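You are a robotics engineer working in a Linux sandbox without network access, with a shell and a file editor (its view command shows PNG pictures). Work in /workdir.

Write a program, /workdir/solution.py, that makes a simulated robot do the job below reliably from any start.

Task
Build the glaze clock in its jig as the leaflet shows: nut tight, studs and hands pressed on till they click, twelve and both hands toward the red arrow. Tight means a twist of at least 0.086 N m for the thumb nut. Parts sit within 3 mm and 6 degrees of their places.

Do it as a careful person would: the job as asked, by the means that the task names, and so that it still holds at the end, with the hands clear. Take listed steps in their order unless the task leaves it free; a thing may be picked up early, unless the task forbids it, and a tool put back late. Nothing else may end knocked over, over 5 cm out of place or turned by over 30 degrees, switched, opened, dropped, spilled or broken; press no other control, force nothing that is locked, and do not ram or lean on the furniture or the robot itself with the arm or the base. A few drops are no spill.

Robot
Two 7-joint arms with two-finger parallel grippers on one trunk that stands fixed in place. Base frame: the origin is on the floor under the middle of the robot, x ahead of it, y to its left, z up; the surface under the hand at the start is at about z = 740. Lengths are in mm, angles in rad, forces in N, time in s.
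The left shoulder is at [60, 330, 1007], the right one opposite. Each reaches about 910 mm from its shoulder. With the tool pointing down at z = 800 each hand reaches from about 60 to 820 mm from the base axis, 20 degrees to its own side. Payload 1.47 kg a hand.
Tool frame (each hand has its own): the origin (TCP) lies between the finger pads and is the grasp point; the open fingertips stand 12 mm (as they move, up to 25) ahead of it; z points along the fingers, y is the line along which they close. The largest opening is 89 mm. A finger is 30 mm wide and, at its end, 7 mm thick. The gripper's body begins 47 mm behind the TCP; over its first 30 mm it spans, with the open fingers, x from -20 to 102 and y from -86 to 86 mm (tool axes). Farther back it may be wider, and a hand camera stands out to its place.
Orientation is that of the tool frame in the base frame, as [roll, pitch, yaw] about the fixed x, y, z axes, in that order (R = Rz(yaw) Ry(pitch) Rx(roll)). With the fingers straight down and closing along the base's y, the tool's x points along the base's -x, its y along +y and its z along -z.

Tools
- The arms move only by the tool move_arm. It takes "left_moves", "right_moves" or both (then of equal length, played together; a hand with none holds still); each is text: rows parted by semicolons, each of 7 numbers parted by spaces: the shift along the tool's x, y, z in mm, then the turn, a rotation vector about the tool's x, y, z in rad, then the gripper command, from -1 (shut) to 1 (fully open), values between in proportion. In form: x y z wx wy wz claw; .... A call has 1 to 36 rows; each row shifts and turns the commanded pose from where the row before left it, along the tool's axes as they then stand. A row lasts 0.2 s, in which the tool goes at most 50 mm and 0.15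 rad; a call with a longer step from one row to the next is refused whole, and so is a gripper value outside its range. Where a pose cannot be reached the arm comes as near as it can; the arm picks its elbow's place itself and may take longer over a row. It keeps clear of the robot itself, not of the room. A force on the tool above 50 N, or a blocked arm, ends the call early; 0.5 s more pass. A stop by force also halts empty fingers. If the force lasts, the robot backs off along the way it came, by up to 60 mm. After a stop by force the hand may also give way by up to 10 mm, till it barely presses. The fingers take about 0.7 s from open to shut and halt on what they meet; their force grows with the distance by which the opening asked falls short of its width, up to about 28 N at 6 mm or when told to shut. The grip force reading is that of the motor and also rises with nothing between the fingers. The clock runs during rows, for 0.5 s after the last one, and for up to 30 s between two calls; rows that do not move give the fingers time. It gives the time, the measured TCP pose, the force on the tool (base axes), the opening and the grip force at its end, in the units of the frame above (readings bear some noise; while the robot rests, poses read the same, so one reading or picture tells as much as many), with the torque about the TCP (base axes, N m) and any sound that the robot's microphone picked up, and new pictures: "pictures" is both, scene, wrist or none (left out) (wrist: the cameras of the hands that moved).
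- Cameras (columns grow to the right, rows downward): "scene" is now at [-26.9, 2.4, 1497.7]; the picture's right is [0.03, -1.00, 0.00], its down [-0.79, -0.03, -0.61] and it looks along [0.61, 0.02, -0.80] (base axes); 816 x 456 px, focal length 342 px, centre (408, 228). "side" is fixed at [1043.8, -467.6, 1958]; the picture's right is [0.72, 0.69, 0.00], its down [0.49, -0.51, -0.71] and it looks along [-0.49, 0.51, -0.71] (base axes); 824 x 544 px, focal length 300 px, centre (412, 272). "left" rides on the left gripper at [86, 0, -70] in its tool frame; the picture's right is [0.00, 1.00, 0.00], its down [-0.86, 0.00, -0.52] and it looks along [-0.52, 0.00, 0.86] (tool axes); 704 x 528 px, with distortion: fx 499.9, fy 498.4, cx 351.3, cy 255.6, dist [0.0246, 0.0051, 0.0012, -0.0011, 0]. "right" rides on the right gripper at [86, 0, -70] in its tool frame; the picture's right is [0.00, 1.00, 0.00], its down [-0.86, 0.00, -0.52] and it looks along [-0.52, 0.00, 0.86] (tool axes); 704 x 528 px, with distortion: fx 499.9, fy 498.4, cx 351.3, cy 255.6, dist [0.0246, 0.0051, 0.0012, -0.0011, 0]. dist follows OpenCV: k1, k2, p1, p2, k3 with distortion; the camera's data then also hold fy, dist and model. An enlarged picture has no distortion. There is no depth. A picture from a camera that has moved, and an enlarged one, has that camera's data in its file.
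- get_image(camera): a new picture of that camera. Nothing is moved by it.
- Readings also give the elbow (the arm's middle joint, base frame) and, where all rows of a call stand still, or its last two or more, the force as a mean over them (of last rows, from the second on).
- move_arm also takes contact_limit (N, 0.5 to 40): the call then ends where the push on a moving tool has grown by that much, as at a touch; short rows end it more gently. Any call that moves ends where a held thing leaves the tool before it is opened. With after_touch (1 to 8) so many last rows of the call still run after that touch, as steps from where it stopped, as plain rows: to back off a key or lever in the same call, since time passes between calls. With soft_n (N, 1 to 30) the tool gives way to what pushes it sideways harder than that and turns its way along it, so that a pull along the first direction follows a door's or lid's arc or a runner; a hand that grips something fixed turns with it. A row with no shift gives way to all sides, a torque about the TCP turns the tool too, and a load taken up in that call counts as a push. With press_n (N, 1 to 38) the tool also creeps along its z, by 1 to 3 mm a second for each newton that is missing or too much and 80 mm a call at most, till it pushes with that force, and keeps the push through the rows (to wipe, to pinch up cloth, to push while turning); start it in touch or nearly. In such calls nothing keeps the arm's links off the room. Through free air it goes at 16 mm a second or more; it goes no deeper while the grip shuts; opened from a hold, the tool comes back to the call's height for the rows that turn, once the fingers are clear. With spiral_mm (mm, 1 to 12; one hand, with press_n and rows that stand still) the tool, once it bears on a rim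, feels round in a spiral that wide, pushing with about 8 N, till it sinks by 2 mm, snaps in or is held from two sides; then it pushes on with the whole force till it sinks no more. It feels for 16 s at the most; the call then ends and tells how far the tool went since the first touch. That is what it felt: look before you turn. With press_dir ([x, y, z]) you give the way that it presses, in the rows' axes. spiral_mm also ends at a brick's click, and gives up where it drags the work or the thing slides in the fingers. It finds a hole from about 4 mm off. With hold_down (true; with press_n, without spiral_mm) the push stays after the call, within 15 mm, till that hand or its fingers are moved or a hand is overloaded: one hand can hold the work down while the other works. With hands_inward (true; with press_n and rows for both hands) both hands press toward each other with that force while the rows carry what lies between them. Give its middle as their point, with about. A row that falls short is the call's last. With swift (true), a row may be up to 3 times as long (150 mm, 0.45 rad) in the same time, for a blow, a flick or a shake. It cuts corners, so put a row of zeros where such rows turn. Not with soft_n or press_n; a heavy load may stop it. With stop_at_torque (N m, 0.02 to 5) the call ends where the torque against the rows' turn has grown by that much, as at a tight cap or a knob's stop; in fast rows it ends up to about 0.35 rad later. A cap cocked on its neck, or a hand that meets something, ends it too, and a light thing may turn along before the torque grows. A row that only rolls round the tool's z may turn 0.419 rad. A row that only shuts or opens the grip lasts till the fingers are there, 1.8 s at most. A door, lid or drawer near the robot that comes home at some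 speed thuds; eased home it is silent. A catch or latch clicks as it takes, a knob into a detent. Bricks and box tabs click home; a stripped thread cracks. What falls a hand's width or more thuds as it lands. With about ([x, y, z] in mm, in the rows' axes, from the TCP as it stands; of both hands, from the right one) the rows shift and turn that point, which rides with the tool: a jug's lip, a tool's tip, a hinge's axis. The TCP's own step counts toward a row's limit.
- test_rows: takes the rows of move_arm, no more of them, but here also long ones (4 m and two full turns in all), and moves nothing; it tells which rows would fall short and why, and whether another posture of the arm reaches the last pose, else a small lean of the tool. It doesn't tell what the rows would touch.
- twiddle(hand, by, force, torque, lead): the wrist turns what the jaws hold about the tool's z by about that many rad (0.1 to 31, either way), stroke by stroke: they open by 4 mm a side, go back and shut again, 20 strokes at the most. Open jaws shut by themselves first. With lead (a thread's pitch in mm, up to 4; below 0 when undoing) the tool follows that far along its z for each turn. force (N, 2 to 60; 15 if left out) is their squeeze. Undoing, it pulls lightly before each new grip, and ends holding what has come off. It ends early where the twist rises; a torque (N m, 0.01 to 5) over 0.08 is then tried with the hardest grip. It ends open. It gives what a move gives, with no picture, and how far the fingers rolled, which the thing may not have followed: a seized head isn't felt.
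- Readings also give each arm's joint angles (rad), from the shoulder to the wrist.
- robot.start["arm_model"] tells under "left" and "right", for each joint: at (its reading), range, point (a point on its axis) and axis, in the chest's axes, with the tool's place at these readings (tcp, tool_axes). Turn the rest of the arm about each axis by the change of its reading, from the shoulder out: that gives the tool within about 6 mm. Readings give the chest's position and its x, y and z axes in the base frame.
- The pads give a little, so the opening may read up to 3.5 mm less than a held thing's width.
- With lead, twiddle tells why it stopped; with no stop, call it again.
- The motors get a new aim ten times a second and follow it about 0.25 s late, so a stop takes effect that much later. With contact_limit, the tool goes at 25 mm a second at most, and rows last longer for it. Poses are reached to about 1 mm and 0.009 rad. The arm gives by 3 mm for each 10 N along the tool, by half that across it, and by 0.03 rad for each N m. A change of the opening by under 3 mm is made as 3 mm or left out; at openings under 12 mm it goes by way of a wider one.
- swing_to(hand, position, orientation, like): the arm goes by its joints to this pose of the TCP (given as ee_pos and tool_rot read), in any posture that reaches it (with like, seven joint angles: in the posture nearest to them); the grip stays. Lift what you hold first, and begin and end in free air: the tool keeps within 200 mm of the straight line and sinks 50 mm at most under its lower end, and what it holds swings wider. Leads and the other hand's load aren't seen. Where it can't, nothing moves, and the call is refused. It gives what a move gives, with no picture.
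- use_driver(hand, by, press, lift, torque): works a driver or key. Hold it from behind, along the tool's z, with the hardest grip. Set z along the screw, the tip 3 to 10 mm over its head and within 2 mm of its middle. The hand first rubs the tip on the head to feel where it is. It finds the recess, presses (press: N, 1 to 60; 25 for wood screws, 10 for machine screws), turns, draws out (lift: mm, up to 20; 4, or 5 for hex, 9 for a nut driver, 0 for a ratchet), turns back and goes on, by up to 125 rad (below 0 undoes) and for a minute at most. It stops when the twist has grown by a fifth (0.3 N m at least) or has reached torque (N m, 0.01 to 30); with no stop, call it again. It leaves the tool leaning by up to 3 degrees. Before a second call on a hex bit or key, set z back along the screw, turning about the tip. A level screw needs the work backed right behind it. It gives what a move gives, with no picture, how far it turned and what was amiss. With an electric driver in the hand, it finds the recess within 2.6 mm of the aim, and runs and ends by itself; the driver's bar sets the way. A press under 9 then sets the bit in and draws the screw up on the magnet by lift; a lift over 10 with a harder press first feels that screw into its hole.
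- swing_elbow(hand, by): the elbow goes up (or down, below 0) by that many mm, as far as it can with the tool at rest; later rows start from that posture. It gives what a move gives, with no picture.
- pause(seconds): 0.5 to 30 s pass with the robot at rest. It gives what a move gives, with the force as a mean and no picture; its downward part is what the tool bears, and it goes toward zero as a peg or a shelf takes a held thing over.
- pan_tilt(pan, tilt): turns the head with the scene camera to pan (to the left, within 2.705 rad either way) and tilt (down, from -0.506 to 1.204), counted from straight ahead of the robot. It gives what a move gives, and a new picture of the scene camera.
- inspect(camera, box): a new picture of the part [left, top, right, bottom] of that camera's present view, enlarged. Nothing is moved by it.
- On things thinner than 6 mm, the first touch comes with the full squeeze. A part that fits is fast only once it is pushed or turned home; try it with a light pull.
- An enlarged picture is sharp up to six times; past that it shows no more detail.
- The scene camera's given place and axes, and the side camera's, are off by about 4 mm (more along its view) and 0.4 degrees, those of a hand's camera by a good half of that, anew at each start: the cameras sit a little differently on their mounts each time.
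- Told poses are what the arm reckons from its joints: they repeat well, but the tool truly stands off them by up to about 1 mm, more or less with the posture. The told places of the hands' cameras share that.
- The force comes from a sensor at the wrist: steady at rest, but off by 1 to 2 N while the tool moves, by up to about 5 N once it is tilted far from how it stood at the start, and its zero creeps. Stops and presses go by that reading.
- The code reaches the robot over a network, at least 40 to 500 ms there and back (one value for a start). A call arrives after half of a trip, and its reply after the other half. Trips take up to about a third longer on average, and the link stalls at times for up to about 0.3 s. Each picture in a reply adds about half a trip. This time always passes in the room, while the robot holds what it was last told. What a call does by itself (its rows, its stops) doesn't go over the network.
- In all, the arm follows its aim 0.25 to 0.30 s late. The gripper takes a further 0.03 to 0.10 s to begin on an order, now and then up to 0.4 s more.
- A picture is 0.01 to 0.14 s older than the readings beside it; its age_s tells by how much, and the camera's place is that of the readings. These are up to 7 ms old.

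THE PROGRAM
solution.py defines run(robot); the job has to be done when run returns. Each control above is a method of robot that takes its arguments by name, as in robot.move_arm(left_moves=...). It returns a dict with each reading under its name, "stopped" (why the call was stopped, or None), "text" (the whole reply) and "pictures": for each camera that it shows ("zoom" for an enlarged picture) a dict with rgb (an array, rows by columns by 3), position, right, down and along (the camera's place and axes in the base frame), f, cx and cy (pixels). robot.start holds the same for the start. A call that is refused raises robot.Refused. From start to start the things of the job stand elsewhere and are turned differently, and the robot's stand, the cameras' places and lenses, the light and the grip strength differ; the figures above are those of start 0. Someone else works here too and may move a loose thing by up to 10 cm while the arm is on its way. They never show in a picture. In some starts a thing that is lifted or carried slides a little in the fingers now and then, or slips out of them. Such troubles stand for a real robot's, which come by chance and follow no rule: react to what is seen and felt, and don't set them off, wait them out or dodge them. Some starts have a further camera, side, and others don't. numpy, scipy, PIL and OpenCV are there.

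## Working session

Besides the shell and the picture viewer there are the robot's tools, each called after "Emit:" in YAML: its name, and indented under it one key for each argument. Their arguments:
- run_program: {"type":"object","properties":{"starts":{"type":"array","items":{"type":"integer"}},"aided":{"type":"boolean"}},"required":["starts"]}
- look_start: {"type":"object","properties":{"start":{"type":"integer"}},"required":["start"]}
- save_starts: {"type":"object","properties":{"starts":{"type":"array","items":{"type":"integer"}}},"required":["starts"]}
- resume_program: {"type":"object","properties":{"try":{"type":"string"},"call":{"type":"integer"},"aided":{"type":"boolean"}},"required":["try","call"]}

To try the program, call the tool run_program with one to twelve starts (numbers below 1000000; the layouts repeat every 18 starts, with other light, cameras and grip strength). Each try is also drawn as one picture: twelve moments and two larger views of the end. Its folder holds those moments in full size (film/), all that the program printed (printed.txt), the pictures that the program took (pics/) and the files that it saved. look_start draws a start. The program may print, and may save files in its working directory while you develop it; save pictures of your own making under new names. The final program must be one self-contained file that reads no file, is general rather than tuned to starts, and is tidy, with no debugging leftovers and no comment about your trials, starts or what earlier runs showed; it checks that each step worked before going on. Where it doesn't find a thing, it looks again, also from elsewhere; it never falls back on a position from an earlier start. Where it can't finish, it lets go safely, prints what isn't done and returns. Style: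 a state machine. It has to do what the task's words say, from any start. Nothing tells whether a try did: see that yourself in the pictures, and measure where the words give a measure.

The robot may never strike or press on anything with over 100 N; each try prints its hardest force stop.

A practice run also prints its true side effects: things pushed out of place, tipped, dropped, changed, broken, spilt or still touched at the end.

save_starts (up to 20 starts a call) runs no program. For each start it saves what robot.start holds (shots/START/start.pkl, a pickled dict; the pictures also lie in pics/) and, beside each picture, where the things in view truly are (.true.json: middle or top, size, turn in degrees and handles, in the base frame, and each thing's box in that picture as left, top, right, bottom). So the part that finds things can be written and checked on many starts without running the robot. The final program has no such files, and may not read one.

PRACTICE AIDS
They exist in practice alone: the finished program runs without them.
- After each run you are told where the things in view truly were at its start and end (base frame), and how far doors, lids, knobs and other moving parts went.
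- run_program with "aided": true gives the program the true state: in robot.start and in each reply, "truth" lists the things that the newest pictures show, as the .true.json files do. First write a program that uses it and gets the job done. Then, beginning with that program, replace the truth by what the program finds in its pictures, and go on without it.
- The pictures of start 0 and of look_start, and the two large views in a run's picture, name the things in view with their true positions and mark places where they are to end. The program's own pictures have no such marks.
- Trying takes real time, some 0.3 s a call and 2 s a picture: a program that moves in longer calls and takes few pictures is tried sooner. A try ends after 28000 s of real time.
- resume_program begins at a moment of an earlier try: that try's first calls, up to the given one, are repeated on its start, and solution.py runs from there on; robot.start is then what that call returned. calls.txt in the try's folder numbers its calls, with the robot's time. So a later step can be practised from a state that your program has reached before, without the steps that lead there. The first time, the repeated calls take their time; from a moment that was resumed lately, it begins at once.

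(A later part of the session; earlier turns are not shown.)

```bash
cd /workdir && cat src/70_crew.py src/75_handling.py
```

```text
# --------------------------------------------------------------------------
# Both arms at the bench: getting about, and looking
# --------------------------------------------------------------------------

TRAVEL_HEIGHT = TABLE_Z + 82


def scene_tiles(view, low, high, columns, rows):
    """Boxes of the scene picture that together show this part of the table."""
    boxes = []
    for x0, x1 in zip(*[np.linspace(low[0], high[0], rows + 1)[i:] for i in (0, 1)]):
        corners = view.project([(x, y, TABLE_Z + up) for x in (x0, x1) for y in (low[1], high[1])
                                for up in (0, 20)])
        (left, top), (right, bottom) = np.clip([corners.min(0), corners.max(0)], 0, view.size)
        edges = np.linspace(left, right, columns + 1)
        for first, last in zip(edges, edges[1:]):
            width = max(last - first + 6, (bottom - top + 4) * view.size[0] / view.size[1])
            half = np.minimum(width * view.size / view.size[0], view.size) / 2
            middle = np.clip([(first + last) / 2, (top + bottom) / 2], half, view.size - half)
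            boxes.append([int(value) for value in (*(middle - half), *(middle + half))])
    return boxes


class Crew:
    """The two arms and the head, with what they know of the bench."""

    def __init__(self, robot):
        readings = dict(robot.start)
        self.arms = [Arm(robot, readings, side) for side in ("left", "right")]
        self.bench = Bench()
        self.failed_grips = []
        self.barred_spots = []        # where a part could not be laid down

    def other(self, arm):
        return self.arms[1 - self.arms.index(arm)]

    def nearest_first(self, point):
        return sorted(self.arms, key=lambda arm: flat_distance(point, arm.chain.shoulder))

    @staticmethod
    def parked(arm, roll=0.0):
        return pose(arm.parking, pointing_down(arm.facing(arm.parking) + roll))

    def route(self, arm, target, opening):
        """A low way to a pose on which the hand and its load keep clear of things."""
        points = hand_points(max(arm.width, opening), fine=False)
        if arm.load:
            load = arm.load.points()
            points = np.concatenate([points, load, load - arm.load.margin * arm.aim[2, :3]])
        best = None
        for back, height in product((0, 50, 110), TRAVEL_HEIGHT + np.arange(0, 132, 16)):
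            ends = [pose((end[0, 3] - back, end[1, 3], max(end[2, 3], height)), end[:3, :3])
                    for end in (arm.aim, target)]
            swept = np.array([apply(step, points)
                              for step in [ends[0]] + arm.between(*ends, CAREFUL)])
            room = min(self.bench.clearance(swept).min(), swept[..., 2].min() - TABLE_Z)
            if best is None or room > best[0] + 1:
                best = room, [shifted(ends[0], back * X), *ends, shifted(ends[1], back * X)]
            if room > 10:
                break
        stops = [arm.aim]
        for stop in best[1] + [target]:
            if not np.allclose(stop, stops[-1], atol=1e-3):
                stops.append(stop)
        return stops[1:] or [target]

    def go(self, arm, target, opening=None):
        """Near the leaflets the elbow is raised first, which keeps the wrist away from them."""
        opening = arm.opening if opening is None else opening
        stops, step = self.route(arm, target, opening), arm.load.step if arm.load else FAST
        leaflets = self.bench.leaflets
        if leaflets and leaflets.distance(at_height(place(target), TABLE_Z)) < 150:
            high = stops[:-1] if len(stops) > 1 and target[2, 3] < TRAVEL_HEIGHT else stops
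            arm.move(*high, step=step, opening=opening)
            stops = stops[len(high):]
            if arm.elbow_aside > 70:
                arm.raise_elbow()
        if stops:
            arm.move(*stops, step=step, opening=opening)

    def park(self, arm):
        if flat_distance(place(arm.aim), arm.parking) > 20:
            self.go(arm, self.parked(arm, arm.posture(arm.aim)[1] * arm.flipped))
        if arm.twisted and not arm.load:
            arm.swing(self.parked(arm))

    def travel(self, arm, target, opening=None):
        """Goes to a pose, once the other arm is out of the way."""
        self.park(self.other(arm))
        if arm.flipped and not arm.load and angle_between(arm.aim[:3, 2], -Z) < 0.4:
            self.park(arm)
        self.go(arm, target, opening)

    def lookouts(self, arm, point, distance, margin, side):
        """Tool poses from which the camera looks down on a point, the best first."""
        points = hand_points(FULL_OPENING, fine=False)
        ways = product((0.33, 0.15, 0.55, 0.0), (0, 0.6, -0.6, 1.3, -1.3, 2.4, -2.4))
        best_pitch = 0.0 if side else 0.33
        for pitch, roll in sorted(ways, key=lambda way: 3 * abs(way[0] - best_pitch) + abs(way[1] - side)):
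            rotation = pointing_down(arm.facing(point) + roll, pitch)
            sight = rotation @ NOMINAL_MOUNT[:3, :3] @ unit([0, -0.1, 1])
            target = pose(point - distance * sight - rotation @ place(NOMINAL_MOUNT), rotation)
            line_of_sight = point - np.arange(30.0, 70.0, 10.0)[:, None] * sight
            if (self.bench.clearance(apply(target, points)).min() > 10
                    and self.bench.side_room(target) > 0 and arm.reaches(target)
                    and self.bench.clearance(line_of_sight, (MOVEMENT,)).min() > margin):
                yield target

    def look(self, point, distance, arms=None, side=0.0, calibrating=False):
        """A picture of that point from the first of these hands that can take one.

        With side, the camera goes that far round the point and looks aslant.
        """
        for margin, further, arm in product((7, -99), (1.0, 1.4), arms or self.nearest_first(point)):
            for target in self.lookouts(arm, point, further * distance, margin, side):
                self.travel(arm, target, FULL_OPENING)
                return arm.view(calibrating)
        raise OutOfReach(f"no camera can be brought over {np.round(point)}")

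    def look_aslant(self, arm, point, roll):
        """A picture from an upright hand over that point, which shows the shaft from the side."""
        self.travel(arm, pose(point + 125 * Z, pointing_down(arm.facing(point) + arm.sign * roll)),
                    FULL_OPENING)
        return arm.view()

    def scene_view(self, box=None):
        if box is None:
            picture = self.arms[0].call("get_image", camera="scene")["pictures"]["scene"]
        else:
            picture = self.arms[0].call("inspect", camera="scene", box=box)["pictures"]["zoom"]
        view = View(picture, gain=table_gain(picture))
        for arm in self.arms:
            view.hide(apply(arm.tool, hand_points(arm.width, fine=False)))
        return view

    def scene_close_ups(self):
        """Finds the jig, and takes enlarged pictures of the table round it."""
        overview = self.scene_view()
        if overview.gain is None:
            raise Setback("the table is not in view")
        jig = JIG.find(Plan([overview], (200, -700), (1000, 700), TABLE_Z + 12, 5), all_yaws(15))
        if jig is None:
            raise Setback("the jig is not in view")
        self.bench[JIG] = jig
        views = [self.scene_view(box) for box in scene_tiles(overview, *self.bench.area(), 3, 2)]
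        gain = np.median([view.gain for view in [overview, *views] if view.gain is not None], 0)
        for view in views:
            view.gain = gain
        return views

    def measure_board(self, board):
        known = self.bench[board]
        view = self.look(place(known), 130 + 1.4 * max(board.half_x, board.half_y), calibrating=True)
        frame, _ = Plan.around([view], place(known), 160, 2).match(board.template(),
                                                                   [yaw_of(known)], 3)
        fit = fit_outline([view], frame, board.outline, [6, 6, 0, 0, 0, .03], [6, 3, 1.5, 0.8], 0.5)
        note("board", view, fit, board.outline)
        if fit.share < 0.4:
            raise Setback(f"the {board.name} could not be measured")
        self.bench[board] = fit.frame
        return view

    def correct(self, views, told_jig):
        """Moves the scene camera's pictures so that they agree with the measured boards."""
        def outline(eye):
            parts = []
            for board in BOARDS:
                frame = inverse(self.bench[JIG]) @ self.bench[board]
                points, directions = board.outline(apply(inverse(frame), eye))
                parts.append((apply(frame, points), directions @ frame[:3, :3].T))
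            return joined(parts)

        fit = fit_outline(views, told_jig, outline, [6, 6, 6, .007, .007, .007], [6, 4, 2, 1], 0.6)
        for view in views:
            view.camera = self.bench[JIG] @ inverse(fit.frame) @ view.camera

    def measure_jig(self, view):
        fit = fit_outline([view], self.bench[JIG], JIG.outline, [2, 2, 0, 0, 0, 0], [4, 2, 1, 0.5], 0.5)
        note(f"      jig change {np.round(place(fit.frame) - place(self.bench[JIG]), 2)} share {fit.share:.2f}/{fit.seen}")
        if fit.share > 0.6:
            self.bench[JIG] = fit.frame

    def measure_face(self, view, mounted):
        """Notes where the face with these parts on it and the shaft are, as this camera has them."""
        bench = self.bench
        on_shaft = [part for part in mounted if part in FITTINGS]
        view = view.less(bench.solids_of(part for part in mounted if part in STUDS))
        dial = view.less(bench.solids_of(on_shaft))
        for turned in (0, 0.08, -0.08, 0.16, -0.16, 0.24, -0.24):
            fit = fit_outline([dial], bench[FACE] @ flat_pose((0, 0, 0), turned), FACE.outline,
                              [2, 2, 1, 0, 0, .04], [4, 2, 1, 0.5])
            if fit.share > 0.45:
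                break
        else:
            raise Setback("the face does not show where it should")
        note(f"      face shift {np.round(place(fit.frame) - place(bench[FACE]), 2)} share {fit.share:.2f}/{fit.seen} yaw {wrap(yaw_of(fit.frame) - yaw_of(bench[JIG])):.3f}")
        bench[FACE] = fit.frame
        if HOUR_HAND not in mounted:
            shaft = fit_shaft(view, fit.frame @ pose(bench.shaft),
                              max((part.seat + part.height for part in on_shaft), default=0))
            note(f"      shaft {np.round(place(inverse(fit.frame) @ shaft.frame), 2)} share {shaft.share:.2f}/{shaft.seen}")
            if shaft.share > 0.7 and shaft.seen > 30:
                bench.shaft = place(inverse(fit.frame) @ shaft.frame)

# --------------------------------------------------------------------------
# Ways of taking a part
# --------------------------------------------------------------------------

@dataclass(eq=False)
class Grip:
    """A pose of the tool in which its fingers shut on a part."""
    cost: float
    arm: Arm
    tool: np.ndarray
    width: float
    gap: float = 10.0             # how much wider than the part the fingers come down
    slide: float = 0.0            # they come down that far along the tool's x, and slide back
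    goal: np.ndarray = None       # the tool's pose with the part in its place
    up: tuple = (0, 0, 1)         # the side that they come from
    room: float = 0.0             # how clear of other things they stay

    @property
    def opening(self):
        return self.width + self.gap

    def landing(self, tool):
        return tool @ pose(self.slide * X)

    def over(self, tool, height):
        return shifted(tool, height * np.array(self.up))


def fingers_at(point, yaw, width, pitch=0.0, along=0.0):
    """The tool whose fingertips reach down to a point's height, and lie over it that far along x."""
    rotation = pointing_down(yaw, pitch)
    rise = FINGER_HALF_WIDTH * abs(math.sin(pitch)) + along * math.sin(pitch)
    return pose(point + rise * Z - rotation @ (along, 0, tip_ahead(width)), rotation)


def strain(arm, tool):
    """A cost for rolling the wrist far from the middle of its range."""
    return 0.3 * arm.posture(tool)[1] ** 2


def movement_grips(arms, frame, seat):
    """By the bush; a leaning hand reaches farther, and nearer to its own shoulder."""
    for arm, yaw, pitch in product(arms, all_yaws(30), (0, 0.2, -0.2, 0.35, -0.35)):
        grip = fingers_at((CASE_HEIGHT + 3) * Z, yaw, 2 * BUSH_RADIUS, pitch, -20 * pitch)
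        yield Grip(strain(arm, frame @ grip) + strain(arm, seat @ grip) + 3 * arms.index(arm)
                   + 30 * abs(pitch), arm, frame @ grip, 2 * BUSH_RADIUS, 16, goal=seat @ grip,
                   up=frame[:3, 2])


def face_grips(arms, frame, seat):
    """By the rim."""
    width = RIM_OUTSIDE - RIM_INSIDE
    for arm, at, side in product(arms, all_yaws(15), (1, -1)):
        grip = fingers_at((RIM_INSIDE + width / 2) * toward(at) - 0.3 * Z, at + side * math.pi / 2,
                          width)
        yield Grip(strain(arm, frame @ grip) + strain(arm, seat @ grip) + 3 * arms.index(arm), arm,
                   frame @ grip, width, 16, goal=seat @ grip, up=frame[:3, 2])


def fitting_grips(arms, fitting, frame, seat, lowest):
    """By the hub, with a blade between the fingers; the fingertips stay above lowest."""
    width = 2 * fitting.radius
    tips = max(fitting.tips, lowest - frame[2, 3])
    for arm, pitch in product(arms, (0, 0.1, 0.2, 0.3, -0.25)):
        if fitting.blade:
            yaws = [(yaw_of(frame) + flip, yaw_of(seat) + flip) for flip in (0, math.pi)]
        else:
            yaws = [(arm.facing(place(frame)) + roll, arm.facing(place(seat)))
                    for roll in all_yaws(20)]
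        for pair in yaws:
            tool, goal = [fingers_at(place(end) + tips * Z, yaw, width, pitch, -9 * np.sign(pitch))
                          for end, yaw in zip((frame, seat), pair)]
            yield Grip(strain(arm, tool) + strain(arm, goal) + 12 * abs(pitch)
                       + 0.5 * arms.index(arm), arm, tool, width, goal=goal)


def toppled_grips(arms, fitting, frame, floor):
    """A fallen fitting by its hub; best at the edge that the tool can be tipped over, to right it."""
    width, hub = 2 * fitting.radius, apply(frame, (BLADE_HEIGHT + 1.5) * Z)
    if frame[2, 2] > -0.7:
        stances = [(0, heading(frame[:3, 2]), 0, -FINGER_HALF_WIDTH),
                   (9, heading(-frame[:3, 2]), 0, FINGER_HALF_WIDTH)]
    else:
        yaws = yaw_of(frame) + all_yaws(360 if fitting.blade else 30)
        stances = [stance for yaw in yaws for stance in
                   ((0, yaw, -0.5, fitting.radius - 0.5), (9, yaw, 0, 0), (9, yaw + math.pi, 0, 0))]
    for arm, (cost, yaw, pitch, along) in product(arms, stances):
        tool = fingers_at(at_height(hub, floor + 1.5), yaw, width, pitch, along)
        yield Grip(cost + strain(arm, tool), arm, tool, width)


def peg_grip(arm, frame, floor):
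    """A lying stud by its peg, with the shoulder against the fingers' edges."""
    tool = fingers_at(at_height(place(frame), floor + 2.5), heading(-frame[:3, 2]), 2 * PEG_RADIUS,
                      along=0.8 - FINGER_HALF_WIDTH)
    return Grip(-6, arm, tool, 2 * PEG_RADIUS, gap=5, slide=3.6)


def head_grips(arms, frame, floor):
    """A stud in any pose, only to lay it down elsewhere; best across its axis.

    One that stands on its dome is best held at the edge that the tool can be tipped over.
    """
    stances = [(0, along) for along in (0, 5, -5, 9, -9)] + [
        (side * pitch, -side * along) for side in (1, -1)
        for pitch, along in ((0.17, 4), (0.17, 9), (0.35, 11), (0.52, 12.5), (0.75, 14.5))]
    middle, axis = apply(frame, STUD_MIDDLE), frame[:3, 2]
    on_dome = axis[2] < -0.5
    for yaw in heading(axis) + all_yaws(15):
        across = toward(yaw + math.pi / 2)
        reach = (apply(frame, STUD_POINTS) - middle) @ across
        centre = middle + across * (reach.max() + reach.min()) / 2
        skew = math.asin(min(abs(across @ axis), 1))
        for arm, (pitch, along) in product(arms, stances):
            tool = fingers_at(at_height(centre, floor + 1.8), yaw, np.ptp(reach), pitch, along)
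            cost = (1.5 * abs(math.sin(2 * skew)) + 0.6 * skew + 3 * abs(pitch)
                    + (abs(along + 9) / 4 - 3 * axis @ toward(yaw) if on_dome else abs(along) / 12)
                    + 0.5 * strain(arm, tool) + 0.7 * arms.index(arm))
            for gap, tight in ((9, 0), (5, 1.5)):
                yield Grip(cost + tight, arm, tool, np.ptp(reach), gap)


# --------------------------------------------------------------------------
# Taking parts, and setting them down
# --------------------------------------------------------------------------

NUDGE = 36.0


class Handlers(Crew):
    """The crew, handling parts."""

    def room(self, tool, opening, without=(), heights=(0, 6, 14, 30, 50), up=Z):
        """How clear of things a hand stays as it comes straight down to a pose."""
        points = apply(tool, hand_points(opening)) + np.array(heights)[:, None, None] * up
        return min(self.bench.clearance(points, without).min(), self.bench.side_room(tool),
                   points[..., 2].min() - TABLE_Z + 5)

    def best_grip(self, part, grips):
        """The best of these grips, if any: clear of things, in reach, and not one that has failed."""
        best, least = None, math.inf
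        for grip in sorted(grips, key=lambda grip: grip.cost):
            if grip.cost >= least:
                break
            ends = [tool for tool in (grip.tool, grip.goal) if tool is not None]
            if not all(grip.arm.nears(tool) for tool in ends):
                continue
            grip.room = min(self.room(tool, grip.opening, (part,), up=grip.up)
                            for tool in (grip.tool, grip.landing(grip.tool)))
            if part is FACE:
                grip.room = min(grip.room, self.room(grip.goal, grip.opening, (part,)))
            failures = sum(np.abs(tool - grip.tool)[:3].max(0) @ (1, 1, 1, 0.05) < 0.8
                           for tool in self.failed_grips)
            cost = grip.cost + 0.45 * max(5 - grip.room, 0) ** 2 + 4 * failures
            if grip.room > -5 and cost < least and all(grip.arm.reaches(lifted(tool, up))
                                                       for tool in ends for up in (0, 60)):
                best, least = grip, cost
        note(f"      grip for {part.name} " + (f"cost {best.cost:.1f} -> {least:.1f} room {best.room:.1f} {best.arm.side} slide {best.slide} width {best.width:.1f} gap {best.gap} lean {np.linalg.norm(best.arm.posture(best.tool)[0]):.2f} roll {best.arm.posture(best.tool)[1]:.2f}" if best else "none"))
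        return best

    def shut_on(self, part, grip):
        """Shuts the fingers on a part, after a last look from just above it; gives the tool's pose."""
        if grip is None:
            raise Setback(f"no hand can get at the {part.name}")
        self.failed_grips.append(grip.tool)
        arm, known = grip.arm, self.bench[part]
        wide = grip.opening + 28
        height = 30 if self.room(grip.tool, wide, (part,), (30, 45), grip.up) > 3 else 58
        self.travel(arm, grip.over(grip.tool, height), wide)
        view = arm.view()
        turning = 0 if part in (WASHER, NUT) else 0.06
        fit = fit_outline([view], known, part.outline, [2, 2, 0, 0, 0, turning], [3, 2, 1, 0.5],
                          axes=np.eye(3))
        note("take " + part.name, view, fit, part.outline)
        note(f"      moved by {np.round(place(fit.frame) - place(known), 2)}")
        if fit.share < 0.35:
            raise Setback(f"the {part.name} is no longer where it was")
        self.bench[part] = fit.frame
        tool = fit.frame @ inverse(known) @ grip.tool
        arm.grip(grip.opening)
        arm.move(grip.over(grip.landing(tool), 20), step=CAREFUL)
        if arm.feel_to(grip.landing(tool)) > 2.5:
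            raise Setback(f"the fingers met something beside the {part.name}")
        if grip.slide:
            arm.feel_to(tool)
        if part is WASHER and self.bench.lies_on_floor(part):
            arm.pinch(grip.width)
        else:
            arm.grip(SHUT)
        if not arm.holds(grip.width):
            raise Setback(f"the fingers missed the {part.name}")
        return tool

    def take(self, part, grip):
        tool, frame = self.shut_on(part, grip), self.bench.frames.pop(part)
        grip.arm.load = Load(part, inverse(tool) @ frame, frame, grip.width)

    @staticmethod
    def check_load(arm):
        if arm.empty:
            raise Setback(f"the {arm.load.part.name} has left the fingers")

    def show_load(self, arm, seat, height):
        """Holds the load over its seat and measures how it lies in the fingers; gives the view.

        Where that differs much from what was thought, it is put right and measured anew.
        """
        load = arm.load
        for attempt in range(3):
            goal = lifted(seat, height) @ inverse(load.held)
            if attempt:
                arm.move(goal, step=load.step)
            else:
                self.travel(arm, goal)
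            self.check_load(arm)
            view, tool = arm.view(), arm.tool
            fit = load.fit(view, tool)
            note("held " + load.part.name, view, fit, load.part.outline)
            note(f"      held change {np.round(place(inverse(tool) @ fit.frame) - place(load.held), 2)} {np.round(turn_vector((inverse(tool) @ fit.frame @ inverse(load.held))[:3, :3]), 3)}")
            if fit.share < 0.45:
                if len(self.failed_grips) < 3:
                    raise Setback(f"the {load.part.name} does not show as it was taken")
                break
            settled = lies_near(fit.frame, tool @ load.held, 3.5, 0.1)
            load.held = inverse(tool) @ fit.frame
            if load.askew or not arm.reaches(seat @ inverse(load.held), 0):
                raise Setback(f"the {load.part.name} has turned too far in the fingers")
            if settled:
                break
        return view.less(load.part.solids(tool @ load.held))

    def lower(self, arm, seat, height):
        """Feels the load down onto its seat from that height; where it catches, it is eased about.

        The face would be prised out of the fingers by rubbing, so it is lifted and tried again.
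        """
        part, goal = arm.load.part, seat @ inverse(arm.load.held)
        force = 5 if part is FACE else 3

        def left():
            self.check_load(arm)
            note(f"      seat miss {np.round(place(arm.tool) - place(goal), 2)}")
            return arm.tool[2, 3] - goal[2, 3]

        arm.move(lifted(goal, height), step=arm.load.step)
        arm.feel_to(lifted(goal, -1.5), force)
        shifts = [np.zeros(3), *ring(2.2, 4)] if part is FACE else [np.zeros(3), *ring(1.3, 5),
                                                                    *ring(2.4, 8)]
        while (before := left()) > part.caught:
            if not shifts:
                raise Setback(f"the {part.name} does not go into its place")
            aside = shifted(goal, shifts.pop(0))
            if part is FACE:
                arm.play(arm.between(arm.aim, lifted(aside, before + 7), FEELING))
                arm.feel_to(lifted(aside, -1.5), force)
            else:
                arm.rub(place(aside))
                if part.caught < left() < before - 1.5:
                    arm.feel_to(lifted(arm.aim, -1.5 - left()), force)

    def let_go(self, arm, gap):
        """Opens the fingers, notes where the load is left, and rises clear of it."""
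        load = arm.load
        self.bench[load.part], arm.load = arm.tool @ load.held, None
        arm.grip(load.width + gap)
        arm.back_off(45 * Z)

    def lay_down(self, arm, tool, height, gap):
        """Sets the load down with the tool in that pose, feeling its way from that height."""
        self.travel(arm, lifted(tool, height))
        arm.feel_to(tool, 3 if arm.load.part in STUDS else 5)
        self.let_go(arm, gap)

    def nudge(self, stud):
        """Rolls a stud toward open ground, with the shut fingertips on its back."""
        bench, frame = self.bench, self.bench[stud]
        middle, points = apply(frame, STUD_MIDDLE), apply(frame, STUD_POINTS)
        top = points[points[:, 2] > points[:, 2].max() - 0.5].mean(0)
        ways = []
        for arm, yaw, side in product(self.arms, all_yaws(15), (1, -1)):
            tool, way = fingers_at(top, yaw + (side < 0) * math.pi, SHUT, along=9 * side), toward(yaw)
            room = bench.clearance(middle + np.outer((4, 10, 20, NUDGE), way), (stud,))
            if (middle + NUDGE * way)[0] > bench.area()[0][0] + 25:
                ways.append((strain(arm, tool) + 25 * (way @ frame[:3, 2]) ** 2
                             - np.minimum(room, 30).mean(), arm, tool, way))
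        for _, arm, tool, way in sorted(ways, key=lambda way: way[0]):
            ends = (tool, shifted(tool, NUDGE * way))
            if all(arm.reaches(end) and self.room(end, SHUT, bench.loose_studs()) > 1 for end in ends):
                self.travel(arm, lifted(tool, 30), SHUT)
                arm.move(lifted(tool, 9), step=CAREFUL)
                arm.feel_to(lifted(tool, -3), 2)
                note(f"      nudge from {np.round(middle)} along {np.round(way, 2)} axis {np.round(frame[:3, 2], 2)} top at {arm.tool[2, 3] - tool[2, 3]:.1f}")
                arm.press(3)
                arm.feel_to(shifted(arm.aim, NUDGE * way), 8)
                note(f"      ends at {arm.tool[2, 3] - tool[2, 3]:.1f}")
                arm.back_off(45 * Z)
                bench[stud] = shifted(frame, NUDGE / 2 * way)
                return
        raise Setback(f"the {stud.name} is hemmed in")

    def free_spots(self, near, picker):
        """Open places on the table where the picker can take a small part, the best first."""
        jig = self.bench[JIG]
        spots = at_height(grid(150, 420, 14) + jig[:2, 3] - (15, 0), TABLE_Z + 5)
        room = np.minimum(self.bench.clearance(spots),
                          np.linalg.norm(spots[:, :2] - jig[:2, 3], axis=1) - RIM_OUTSIDE - 8)
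        for barred in self.barred_spots:
            room[np.linalg.norm(spots - barred, axis=1) < 70] = 0
        reach, *parked = (np.linalg.norm((spots - point)[:, :2], axis=1) for point in
                          (picker.chain.shoulder, picker.parking, picker.other_parking))
        cost = (np.linalg.norm(spots - near, axis=1) / 100 + np.maximum(56 - room, 0) / 4
                + np.maximum(np.abs(reach - 500) - 160, 0) / 5
                + np.maximum(280 - np.minimum(*parked), 0) / 5)
        return spots[np.argsort(cost)[:60]]

    def lay_aside(self, arm, picker):
        """Lays a stud on its side, or a fitting upright, in an open place that suits the picker."""
        load, part = arm.load, arm.load.part
        bulk, axis = apply(load.held, part.bulk), load.held[:3, 2]
        body = np.concatenate([bulk, hand_points(load.width)])

        def awkwardness(pitch):
            up = pointing_down(0, pitch)[2]
            drop = (bulk @ up).min() - (body @ up).min()
            wrong = max(abs(up @ axis) - 0.2, 0) if part in STUDS else 2 * angle_between(up, axis)
            return 4 * wrong + drop / 5 + 0.7 * abs(pitch)

        pitch = min(np.arange(-0.52, 0.95, 0.13), key=awkwardness)
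        lowest = ((body - place(load.held)) @ pointing_down(0, pitch)[2]).min()
        for spot in self.free_spots(place(load.source), picker):
            ways = []
            for yaw in wrap(all_yaws(20)):
                rotation = pointing_down(yaw_of(arm.aim) + yaw, pitch)
                tool = pose(at_height(spot, TABLE_Z + 0.6 - lowest) - rotation @ place(load.held),
                            rotation)
                again = (peg_grip(picker, tool @ load.held, TABLE_Z).tool if part in STUDS else
                         fingers_at(spot, yaw_of(tool @ load.held), load.width))
                ways.append((0.3 * abs(yaw) + strain(arm, tool)
                             + 3 * max(abs(picker.posture(again)[1]) - 1.9, 0), tool, again))
            for _, tool, again in sorted(ways, key=lambda way: way[0])[:8]:
                if (min(self.room(tool, load.width + 6), self.room(again, 24)) > 5
                        and all(hand.reaches(lifted(stance, up), 20) for up in (0, 60)
                                for hand, stance in ((arm, tool), (picker, again)))):
                    self.barred_spots.append(spot)
                    self.lay_down(arm, tool, 22 + load.margin, 6)
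                    self.barred_spots.pop()
                    return
        raise Setback(f"there is no room to lay the {part.name} down")
```

```bash
cd /workdir && cat src/50_bench.py src/60_arm.py
```

```text
# --------------------------------------------------------------------------
# What lies where on the bench
# --------------------------------------------------------------------------

WORK_LOW, WORK_HIGH = np.array([-228.0, -530.0]), np.array([230.0, 530.0])   # from the jig
LEAFLET_HEIGHT = 268.0


class Leaflets:
    """The tall cards behind the work, by the ground that they cover or hide."""

    def __init__(self, plan, taken):
        free = cv2.morphologyEx(np.uint8((plan.layer("table") > 0.5) | taken), cv2.MORPH_OPEN,
                                np.ones((5, 5), np.uint8))
        _, labels, stats, _ = cv2.connectedComponentsWithStats(free)
        table = labels == 1 + stats[1:, cv2.CC_STAT_AREA].argmax()
        beyond = np.cumsum(table[::-1], axis=0)[::-1] == 0
        beyond[:len(beyond) // 2] = False
        beyond = cv2.morphologyEx(np.uint8(beyond), cv2.MORPH_OPEN, np.ones((1, 19), np.uint8))
        self.plan = plan
        self.depth = plan.cell * (cv2.distanceTransform(beyond, cv2.DIST_L2, 5)
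                                  - cv2.distanceTransform(1 - beyond, cv2.DIST_L2, 5))

    def distance(self, points):
        """They stand on thin feet and lean, so a thing may come a little way over their edges."""
        height = points[..., 2] - TABLE_Z
        over = np.minimum.reduce([6 * np.maximum(height - 1.5, 0), 11 + 0.3 * height,
                                  36 + 0.4 * np.abs(height - LEAFLET_HEIGHT)])
        points = points - np.minimum(over, 60)[..., None] * X
        outside = np.maximum(points[..., 0] - self.plan.points[-1, 0, 0], 0)
        return -self.depth[self.plan.index(points)] - outside


class Bench:
    """The last known frame of every thing that no hand holds, and the room that they leave."""

    def __init__(self):
        self.frames = {}
        self.fitted = []
        self.leaflets = None
        self.shaft = np.zeros(3)          # where it comes through the dial, in the face's frame

    def __getitem__(self, thing):
        return self.frames[thing]

    def __setitem__(self, thing, frame):
        self.frames[thing] = frame

    def solids_of(self, things):
        return [solid for thing in things for solid in thing.solids(self[thing])]

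    def solids(self, without=()):
        return self.solids_of(thing for thing in self.frames if thing not in without)

    def loose_studs(self):
        return [stud for stud in STUDS if stud not in self.fitted]

    def area(self):
        return self[JIG][:2, 3] + WORK_LOW, self[JIG][:2, 3] + WORK_HIGH

    def clearance(self, points, without=()):
        """The distance of each point from the nearest thing, the table itself aside."""
        room = np.full(points.shape[:-1], 60.0)
        flat = points.reshape(-1, 3)
        low, high = flat.min(0), flat.max(0)
        for solid in self.solids(without):
            outside = np.maximum(np.maximum(low - place(solid.frame), place(solid.frame) - high), 0)
            if np.linalg.norm(outside) < math.hypot(solid.half_x, solid.half_y) + 80:
                room = np.minimum(room, solid.distance(points))
        return room if self.leaflets is None else np.minimum(room, self.leaflets.distance(points))

    def side_room(self, tool):
        """How far the wrist stays from the furniture that stands beside the table."""
        return WORK_HIGH[1] - 15 - abs(apply(tool, -280 * Z)[1] - self[JIG][1, 3])

    def cover(self, plan, without=(), above=TABLE_Z, margin=1.0):
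        """The cells of a plan that things higher than that stand on or hide."""
        taken = np.zeros(plan.seen.shape, bool)
        for solid in self.solids(without):
            hull = solid.hull(margin)
            if hull[:, 2].max() > above + 1:
                taken |= plan.covered(hull)
        return taken

    def floors(self):
        """What a loose part may lie on: the table (None), a board or the dial."""
        return [None] + [thing for thing in (*BOARDS, FACE) if thing in self.frames]

    def floor_height(self, floor):
        return TABLE_Z if floor is None else self[floor][2, 3]

    def floor_under(self, point):
        under = [floor for floor in self.floors()[1:] if self.floor_height(floor) < point[2] and
                 floor.solids(self[floor])[0].distance(at_height(point, self[floor][2, 3] - 3)) < 0]
        return max(under, key=self.floor_height, default=None)

    def on_floor(self, point):
        return at_height(point, self.floor_height(self.floor_under(point + Z)))

    def lies_on_floor(self, part):
        """As against sitting level on a post or on the shaft."""
        frame = self[part]
        return frame[2, 2] < 0.99 or frame[2, 3] < self.on_floor(place(frame))[2] + 1

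    def post(self, fitting):
        """Its frame as it sits on its post on the tray."""
        return self[TRAY] @ pose((POST_X, POST_YS[FITTINGS.index(fitting)], POST_HEIGHT))

    def seat(self, part):
        """Where a part belongs."""
        if part is MOVEMENT:
            return place(self[JIG])
        if part is FACE:
            return place(self[MOVEMENT]) + (CASE_HEIGHT + DIAL_THICKNESS) * Z
        return apply(self[FACE], part.hole if part in STUDS else self.shaft + part.seat * Z)

    def first_touch(self, part):
        """How high over its seat a part may first meet something on its way down."""
        if part is MOVEMENT:
            return POCKET_DEPTH
        if part in STUDS:
            return PEG_LENGTH + 1
        return self[MOVEMENT][2, 3] + PIN_TOP - self.seat(part)[2] + DIAL_THICKNESS * (part is FACE)

    def yaw_error(self, part):
        return wrap(yaw_of(self[part]) - yaw_of(self[JIG]))

    def within(self, plan, floor):
        """The cells of a plan that lie over that floor."""
        if floor is not None:
            level = at_height(plan.points, self.floor_height(floor) - 3)
            return floor.solids(self[floor])[0].distance(level) < 0
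        low, high = self.area()
        return (np.all((plan.points[..., :2] > low) & (plan.points[..., :2] < high), -1)
                & (self.leaflets.distance(at_height(plan.points, TABLE_Z)) > -18))

    def ground(self, plan, floor, part):
        """The cells of a plan where that floor lies open to view, but for loose studs and a part."""
        hidden = self.cover(plan, (part, floor, *self.loose_studs()), self.floor_height(floor))
        return self.within(plan, floor) & ~hidden

    def spot_studs(self, views, low, high, floor):
        plan = Plan(views, low, high, self.floor_height(floor) + STUD_RADIUS, 1.5)
        possible = plan.disc_mean(plan.seen, 13) > 0.9
        if floor is None:
            possible &= plan.disc_mean(plan.layer("table"), 24) > 0.12
            possible &= self.leaflets.distance(plan.points) > 0
        return spot_studs(plan, self.loose_studs(), self.ground(plan, floor, None), possible)

    def take_stock(self, views):
        """Notes roughly where the loose parts lie, from far pictures."""
        for fitting in FITTINGS:
            self[fitting] = self.post(fitting)
        self.map_leaflets(views)
        for part in (FACE, MOVEMENT):
            frame = part.spot(views, *self.area(), TABLE_Z,
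                              lambda plan: self.ground(plan, None, part))
            if frame is not None:
                self[part] = frame
                self.map_leaflets(views)
        for stud, spot, merit in self.spot_studs(views, *self.area(), None):
            note(f"stud {stud.name} {np.round(spot)} {merit:.2f}")
            if merit > 0.5:
                self[stud] = pose(spot - STUD_MIDDLE)

    def map_leaflets(self, views):
        plan = Plan(views, *self.area(), TABLE_Z + 1, 2)
        self.leaflets = Leaflets(plan, self.cover(plan, STUDS))

    def see_studs(self, view, centre, half, floor=None, wanted=None):
        """Notes the loose studs that a near picture shows, but gives the sighting of a wanted one."""
        sighting = Sighting()
        for stud, spot, merit in self.spot_studs([view], centre[:2] - half, centre[:2] + half, floor):
            known = stud in self.frames
            expected = known and flat_distance(spot, place(self[stud])) < 25
            if stud is not wanted and floor is not None:
                continue
            if merit > (0.35 if expected or stud is wanted else 0.85 if known else 0.7):
                frame, score = stud.fit(view, spot, self.floor_height(floor))
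                note(f"      saw {stud.name} {np.round(place(frame), 1)} axis {np.round(frame[:3, 2], 2)} merit {merit:.2f} score {score:.2f}")
                if score > 0.9 and stud is wanted:
                    sighting = Sighting(frame, merit + min(score - 1.1, 0.4) / 2)
                elif score > 0.9:
                    self[stud] = frame
        return sighting

    def measure_fitting(self, view, part, frame):
        """Over the tray it counts as sitting on a post, unless it clearly lies lower."""
        seen = part.measure(view, frame)
        if self.floor_under(place(frame) + Z) is not TRAY or toppled(frame):
            return seen
        on_post = part.measure(view, pose(view.slide(place(frame), self[TRAY][2, 3] + POST_HEIGHT),
                                          frame[:3, :3]))
        return on_post if on_post.merit > seen.merit - 0.15 else seen

    def see_on(self, floor, view, part, centre, half):
        if part in STUDS:
            return self.see_studs(view, centre, half, floor, part)
        frame = part.spot([view], centre[:2] - half, centre[:2] + half, self.floor_height(floor),
                          lambda plan: self.ground(plan, floor, part))
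        return Sighting() if frame is None else self.measure_fitting(view, part, frame)

    def see(self, view, part, centre, half):
        """The best sighting of a loose part in a near picture, on the table or else on a thing."""
        if part is FACE:
            return FACE.see(view)
        if part is MOVEMENT:
            frame = part.spot([view], centre[:2] - half, centre[:2] + half, TABLE_Z,
                              lambda plan: self.within(plan, None))
            return Sighting() if frame is None else part.measure(view, frame)
        best = self.see_on(None, view, part, centre, half)
        for floor in self.floors()[1:]:
            if best.merit < 0.5 and floor.solids(self[floor])[0].distance(centre) < half:
                best = surest([best, self.see_on(floor, view, part, centre, half)])
        return best


# --------------------------------------------------------------------------
# One arm
# --------------------------------------------------------------------------

ROWS_IN_A_CALL = 36
FAST, CAREFUL, FEELING = 46.0, 20.0, 3.0          # mm in a row
SHUT = 0.0
WRIST_LENGTH = 200.0
LEFT_PARKING = np.array([300.0, 530.0, 960.0])    # the right hand's place lies opposite


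class Setback(Exception):
    """A step did not work out; it may work when it is tried again."""


class OutOfReach(Setback):
    """No arm can take up a pose."""


@dataclass
class Load:
    """What a hand holds."""
    part: object
    held: np.ndarray      # its frame in the tool frame
    source: np.ndarray    # its frame where it was taken
    width: float

    def __post_init__(self):
        self.first_axis = self.held[:3, 2]

    @property
    def askew(self):
        return angle_between(self.held[:3, 2], self.first_axis) > self.part.askew

    @property
    def step(self):
        """The face hangs to one side of the fingers, and every jolt tips it further."""
        return CAREFUL / 2 if self.part is FACE else CAREFUL

    @property
    def margin(self):
        """The room that it needs on its way, as it may sag or slide."""
        return {MOVEMENT: 30, FACE: 45, HOUR_HAND: 30, MINUTE_HAND: 45}.get(self.part, 0)

    def points(self):
        points = [solid.hull()[::2] for solid in self.part.solids(self.held)]
        if self.part is FACE:
            points.append(apply(self.held, at_height(grid(56, 56, 8), -DIAL_THICKNESS)))
        return np.concatenate(points)

    def fit(self, view, tool):
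        """Finds it in the fingers, where it may have slid or swung, and a hand have spun, too."""
        def guess(slid, swung=0.0, along=0.0):
            pads = pose((tip_ahead(self.width) - 6) * Z)
            return tool @ pads @ pose((along, 0, slid), turn(swung * Y)) @ inverse(pads) @ self.held

        def fit_from(frame, play):
            return fit_outline([view], frame, self.part.outline, play, [4, 2, 1, 0.5, 0.5],
                               axes=tool[:3, :3])

        steady = fit_from(guess(0), self.part.play)
        if self.part is FACE:
            slips = product(range(0, 17, 4), np.linspace(-0.6, 0.6, 19), range(-12, 13, 4))
            fits = [FACE.fit_anyhow(view, [guess(*slip) for slip in slips])]
        else:
            slips = product(range(0, 29 if self.part is MOVEMENT else 9, 4),
                            np.linspace(-0.4, 0.4, 9), (-4, 0, 4))
            play = np.maximum(self.part.play, (5, 0, 5, 0, .2, 0))
            fits = [fit_from(guess(*slip), play) for slip in slips]
        if self.part in HANDS and max(fit.share for fit in fits) < 0.8:
            hub = pose(self.part.height / 2 * Z)
            turns = [pose((0, 0, up), turn(droop * Y) @ turn(spin * Z)) for up, droop, spin in
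                     product((-4, 0, 4), np.arange(0.3, 1.8, 0.2), np.linspace(-1.5, 1.5, 21))]
            fits += [fit_from(tool @ self.held @ hub @ turned @ inverse(hub), (3, .3, 3, .1, .1, .1))
                     for turned in turns]
        share, gain = self.part.proof
        better = [fit for fit in fits if fit.share > share and fit.seen > 0.6 * steady.seen
                  and fit.closeness > steady.closeness + gain]
        return max(better, key=lambda fit: fit.closeness, default=steady)


class Chain:
    """The arm's joints, to know what it reaches with its elbow up."""

    def __init__(self, start, side):
        model, chest = start["arm_model"][side], np.array(start["chest axes"]).T
        self.angles, self.limits = np.array(model["at"]), np.array(model["range"])
        self.points = np.array(model["point"]) @ chest.T + start["chest position"]
        self.axes = unit(np.array(model["axis"]) @ chest.T)
        self.tool = pose(chest @ model["tcp"] + start["chest position"],
                         Rotation.from_matrix(chest @ np.array(model["tool_axes"]).T).as_matrix())
        self.shoulder = self.points[0]

    def forward(self, angles):
        frame, points, axes = np.eye(4), [], []
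        for point, axis, change in zip(self.points, self.axes, angles - self.angles):
            points.append(apply(frame, point))
            axes.append(frame[:3, :3] @ axis)
            rotation = turn(axis * change)
            frame = frame @ pose(point - rotation @ point, rotation)
        return frame @ self.tool, np.array(points), np.array(axes)

    def solve(self, target):
        """The joint angles for a pose of the tool, or None."""
        wrist = apply(target, -WRIST_LENGTH * Z) - self.shoulder
        angles = np.array([np.sign(self.axes[0, 2]) * heading(wrist), 0.4, 0, 1.7, 0, 1.3, 0])
        tool, _, axes = self.forward(angles)
        left = tool[:3, :3].T @ target[:3, :3]
        angles[6] = (math.atan2(left[1, 0] - left[0, 1], left[0, 0] + left[1, 1])
                     * np.sign(axes[6] @ tool[:3, 2]))
        free = [0, 1, 3, 4, 5, 6]
        for _ in range(40):
            tool, points, axes = self.forward(angles)
            error = np.r_[(place(target) - place(tool)) / 300,
                          turn_vector(target[:3, :3] @ tool[:3, :3].T)]
            if np.abs(error).max() < 3e-4:
                angles[6] = wrap(angles[6])
                within = (angles > self.limits[:, 0] + 0.12) & (angles < self.limits[:, 1] - 0.12)
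                return angles if within.all() else None
            rates = np.r_[np.cross(axes, place(tool) - points).T / 300, axes.T][:, free]
            step = rates.T @ np.linalg.solve(rates @ rates.T + 3e-4 * np.eye(6), error)
            angles[free] += step * min(1, 0.5 / np.abs(step).max())
        return None


class Arm:
    """Moves one hand, and keeps track of the pose and the opening last asked of it."""

    def __init__(self, robot, readings, side):
        self.robot, self.readings, self.side = robot, readings, side
        self.sign = 1 if side == "left" else -1
        self.chain = Chain(robot.start, side)
        self.parking, self.other_parking = (LEFT_PARKING * (1, sign, 1)
                                            for sign in (self.sign, -self.sign))
        self.aim, self.opening = self.tool, self.width
        self.told_mount = inverse(self.tool) @ told_camera(robot.start["pictures"][side])
        self.mount, self.mount_share, self.gain = self.told_mount, 0.0, None
        self.load = None
        self.clicked = False          # whether a part has been heard to go home
        self.pops = []                # where the hand was when one was heard to come loose
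        self.bumps = []               # the tool's poses when the arm met something

    @property
    def tool(self):
        return pose(self.readings[self.side + "_ee_pos"],
                    Rotation.from_euler("xyz", self.readings[self.side + "_tool_rot"]).as_matrix())

    @property
    def width(self):
        return float(self.readings[self.side + "_width"])

    @property
    def empty(self):
        """Whether the fingers have shut on nothing."""
        return self.width < 1.5

    @property
    def wound(self):
        """How far the last joint has rolled the hand, counted like a yaw."""
        sense = -np.sign(self.chain.axes[6] @ self.chain.tool[:3, 2])
        return sense * self.readings[self.side + "_joint angles"][6]

    @property
    def flipped(self):
        """Whether the wrist has gone over to its other side, where it reaches less far."""
        return abs(self.readings[self.side + "_joint angles"][4]) > 1.9

    @property
    def twisted(self):
        """Whether the upper arm or the forearm has wound far round itself."""
        return abs(self.readings[self.side + "_joint angles"][2]) > 0.6 or self.flipped

    @property
    def elbow_aside(self):
        """How far the elbow has wandered from straight over the line to the wrist."""
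        wrist = apply(self.tool, -WRIST_LENGTH * Z)
        elbow = self.readings[self.side + "_elbow"] - self.chain.shoulder
        return abs(elbow @ toward(self.facing(wrist) + math.pi / 2))

    def call(self, control, **arguments):
        try:
            reply = getattr(self.robot, control)(**arguments)
        except self.robot.Refused as refusal:
            raise Setback(f"{control} was refused: {refusal}") from refusal
        heard = " ".join(line for line in reply["text"].splitlines() if line.startswith("heard"))
        self.clicked |= "snap" in heard or "click" in heard
        if "pop" in heard:
            self.pops.append(place(self.tool))
        self.readings.update(reply)
        if "leant on" in reply["text"]:
            reply["stopped"] = "stopped, as it leant on something"
            self.bumps.append(self.tool)
        return reply

    def nears(self, target):
        """A quick first test of reach, away from the other hand and from what the arm has met."""
        wrist = apply(target, -WRIST_LENGTH * Z)
        return (np.linalg.norm(wrist - self.chain.shoulder) < 800
                and all(flat_distance(apply(target, -back * Z), self.other_parking) > 240
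                        for back in (0, 1.5 * WRIST_LENGTH))
                and all(flat_distance(wrist, apply(bump, -WRIST_LENGTH * Z)) > 80
                        for bump in self.bumps))

    def reaches(self, target, spare=8.0):
        outward = toward(heading(place(target) - self.chain.shoulder))
        return self.nears(target) and self.chain.solve(shifted(target, spare * outward)) is not None

    def facing(self, point):
        """The yaw of the tool there that leaves the wrist in the middle of its range."""
        return heading(point - self.chain.shoulder)

    def posture(self, frame):
        """A tool's lean from straight down, and its roll away from the middle of the range."""
        lean = turn_onto(-Z, frame[:3, 2])
        return turn_vector(lean), wrap(heading(lean.T @ frame[:3, 0]) - self.facing(place(frame)))

    def between(self, first, last, step):
        """Poses on the straight way from first to last, one a row; the wrist never winds over."""
        (lean, roll), (end_lean, end_roll) = self.posture(first), self.posture(last)
        if not self.flipped:
            roll = self.wound + wrap(roll - self.wound)
        if np.linalg.norm(turn_vector(first[:3, :3].T @ last[:3, :3])) < 0.5:
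            end_roll = roll + wrap(end_roll - roll)
        swing = wrap(self.facing(place(last)) - self.facing(place(first)))
        turning = np.linalg.norm(end_lean - lean) + abs(end_roll - roll + swing)
        count = math.ceil(max(np.linalg.norm(place(last) - place(first)) / step,
                              turning / (0.14 * min(1.0, step / CAREFUL)), 1e-3))
        yaw = self.facing(place(first)) + roll
        return [pose(place(first) + part * (place(last) - place(first)),
                     turn(lean + part * (end_lean - lean))
                     @ pointing_down(yaw + part * (end_roll - roll + swing)))
                for part in np.arange(1, count + 1) / count]

    def play(self, poses, **options):
        """Runs one row for each pose; gives the reply."""
        for first in range(0, len(poses), ROWS_IN_A_CALL):
            rows = []
            for target in poses[first:first + ROWS_IN_A_CALL]:
                step, self.aim = inverse(self.aim) @ target, target
                numbers = (*place(step), *turn_vector(step[:3, :3]), self.opening / 44.5 - 1)
                rows.append(" ".join(f"{number:.5f}" for number in numbers))
            reply = self.call("move_arm", **{self.side + "_moves": "; ".join(rows)}, **options)
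            if reply["stopped"] or "press_n" in options:
                self.aim = self.tool
                break
        return reply

    def move(self, *targets, step=FAST, opening=None):
        """Goes through free air by these poses."""
        if opening is not None:
            self.opening = opening
        poses = [self.aim]
        for target in targets:
            poses += self.between(poses[-1], target, step)
        reply = self.play(poses[1:])
        for _ in range(3):
            if reply["stopped"]:
                raise Setback(f"the {self.side} arm was {reply['stopped']}")
            miss = inverse(self.aim) @ self.tool
            turned = turn_vector(miss[:3, :3])
            if np.linalg.norm(place(miss)) < 1.6 and np.linalg.norm(turned) < 0.015:
                self.aim = self.aim @ pose(0.4 * place(miss), turn(0.4 * turned))
                return
            reply = self.play([self.aim])
            self.aim = self.tool
            if not reply["stopped"]:
                reply = self.play(self.between(self.aim, targets[-1], min(step, CAREFUL)))
        self.aim = self.tool
        raise Setback(f"the {self.side} arm fell short of its goal")

    def swing(self, target):
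        """Goes by the joints, into the posture with the elbow up."""
        angles = self.chain.solve(target)
        orientation = Rotation.from_matrix(target[:3, :3]).as_euler("xyz")
        self.call("swing_to", hand=self.side, position=place(target).tolist(),
                  orientation=orientation.tolist(), like=angles.tolist())
        self.aim = target

    def raise_elbow(self):
        self.call("swing_elbow", hand=self.side, by=400)

    def feel_to(self, target, force=5.0):
        """Goes slowly to a pose, or till it touches; tells how far from the pose it ended."""
        self.play(self.between(self.aim, target, FEELING), contact_limit=force)
        return float(np.linalg.norm(place(self.tool) - place(target)))

    def grip(self, opening):
        self.opening = opening
        self.play([self.aim])
        return self.width

    def pinch(self, width):
        """Shuts lightly on a thin part on a flat top, where a squeeze would ride up over it."""
        for _ in range(6):
            self.grip(width + 4.3)
            self.press(3)
            self.grip(width - 0.2)
            if abs(self.width - width) < 0.8 and self.readings[self.side + "_grip_force"] > 2.5:
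                return
        self.grip(SHUT)

    def holds(self, width):
        return not self.empty and width - 4.5 < self.width < width + 3

    def back_off(self, way):
        """Leaves the work, and finds out where a press has left its aim."""
        self.play(self.between(self.aim, shifted(self.aim, way), self.load.step if self.load else FAST))
        if np.linalg.norm(place(self.aim) - place(self.tool)) > 1.2:
            self.aim = self.tool

    def press(self, force):
        """Pushes straight down; the aim leans inward, as the arm gives way outward."""
        way = unit(-Z - 0.2 * toward(self.facing(place(self.aim))))
        self.play([self.aim] * 3, press_n=force, press_dir=(self.aim[:3, :3].T @ way).tolist())

    def press_till_click(self, forces):
        """Presses harder and harder till it clicks, and then eases off."""
        for force in forces:
            if not self.clicked:
                self.press(force)
        self.press(3)

    def rub(self, point):
        """Slides the tool over that point while it bears down lightly."""
        way = at_height(point - place(self.aim), 0)
        self.play([shifted(self.aim, way * (row + 1) / 3) for row in range(3)], press_n=5,
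                  press_dir=(self.aim[:3, :3].T @ -Z).tolist())

    def calibrate(self, picture):
        """Learns the camera's true place and its white balance, if the picture shows them."""
        mount, share = find_mount(picture)
        if share > max(self.mount_share, 0.4):
            self.mount, self.mount_share = mount, share
        gain = table_gain(picture)
        if gain is not None:
            self.gain = gain

    def view(self, calibrating=False):
        """A new picture of the hand's camera."""
        picture = self.call("get_image", camera=self.side)["pictures"][self.side]
        if calibrating:
            self.calibrate(picture)
        tool = told_camera(picture) @ inverse(self.told_mount)
        view = View(picture, tool @ self.mount, 1 / 255 if self.gain is None else self.gain)
        for side in (-1, 1):
            view.hide(apply(tool, finger_corners(self.width, side)))
        return view
```

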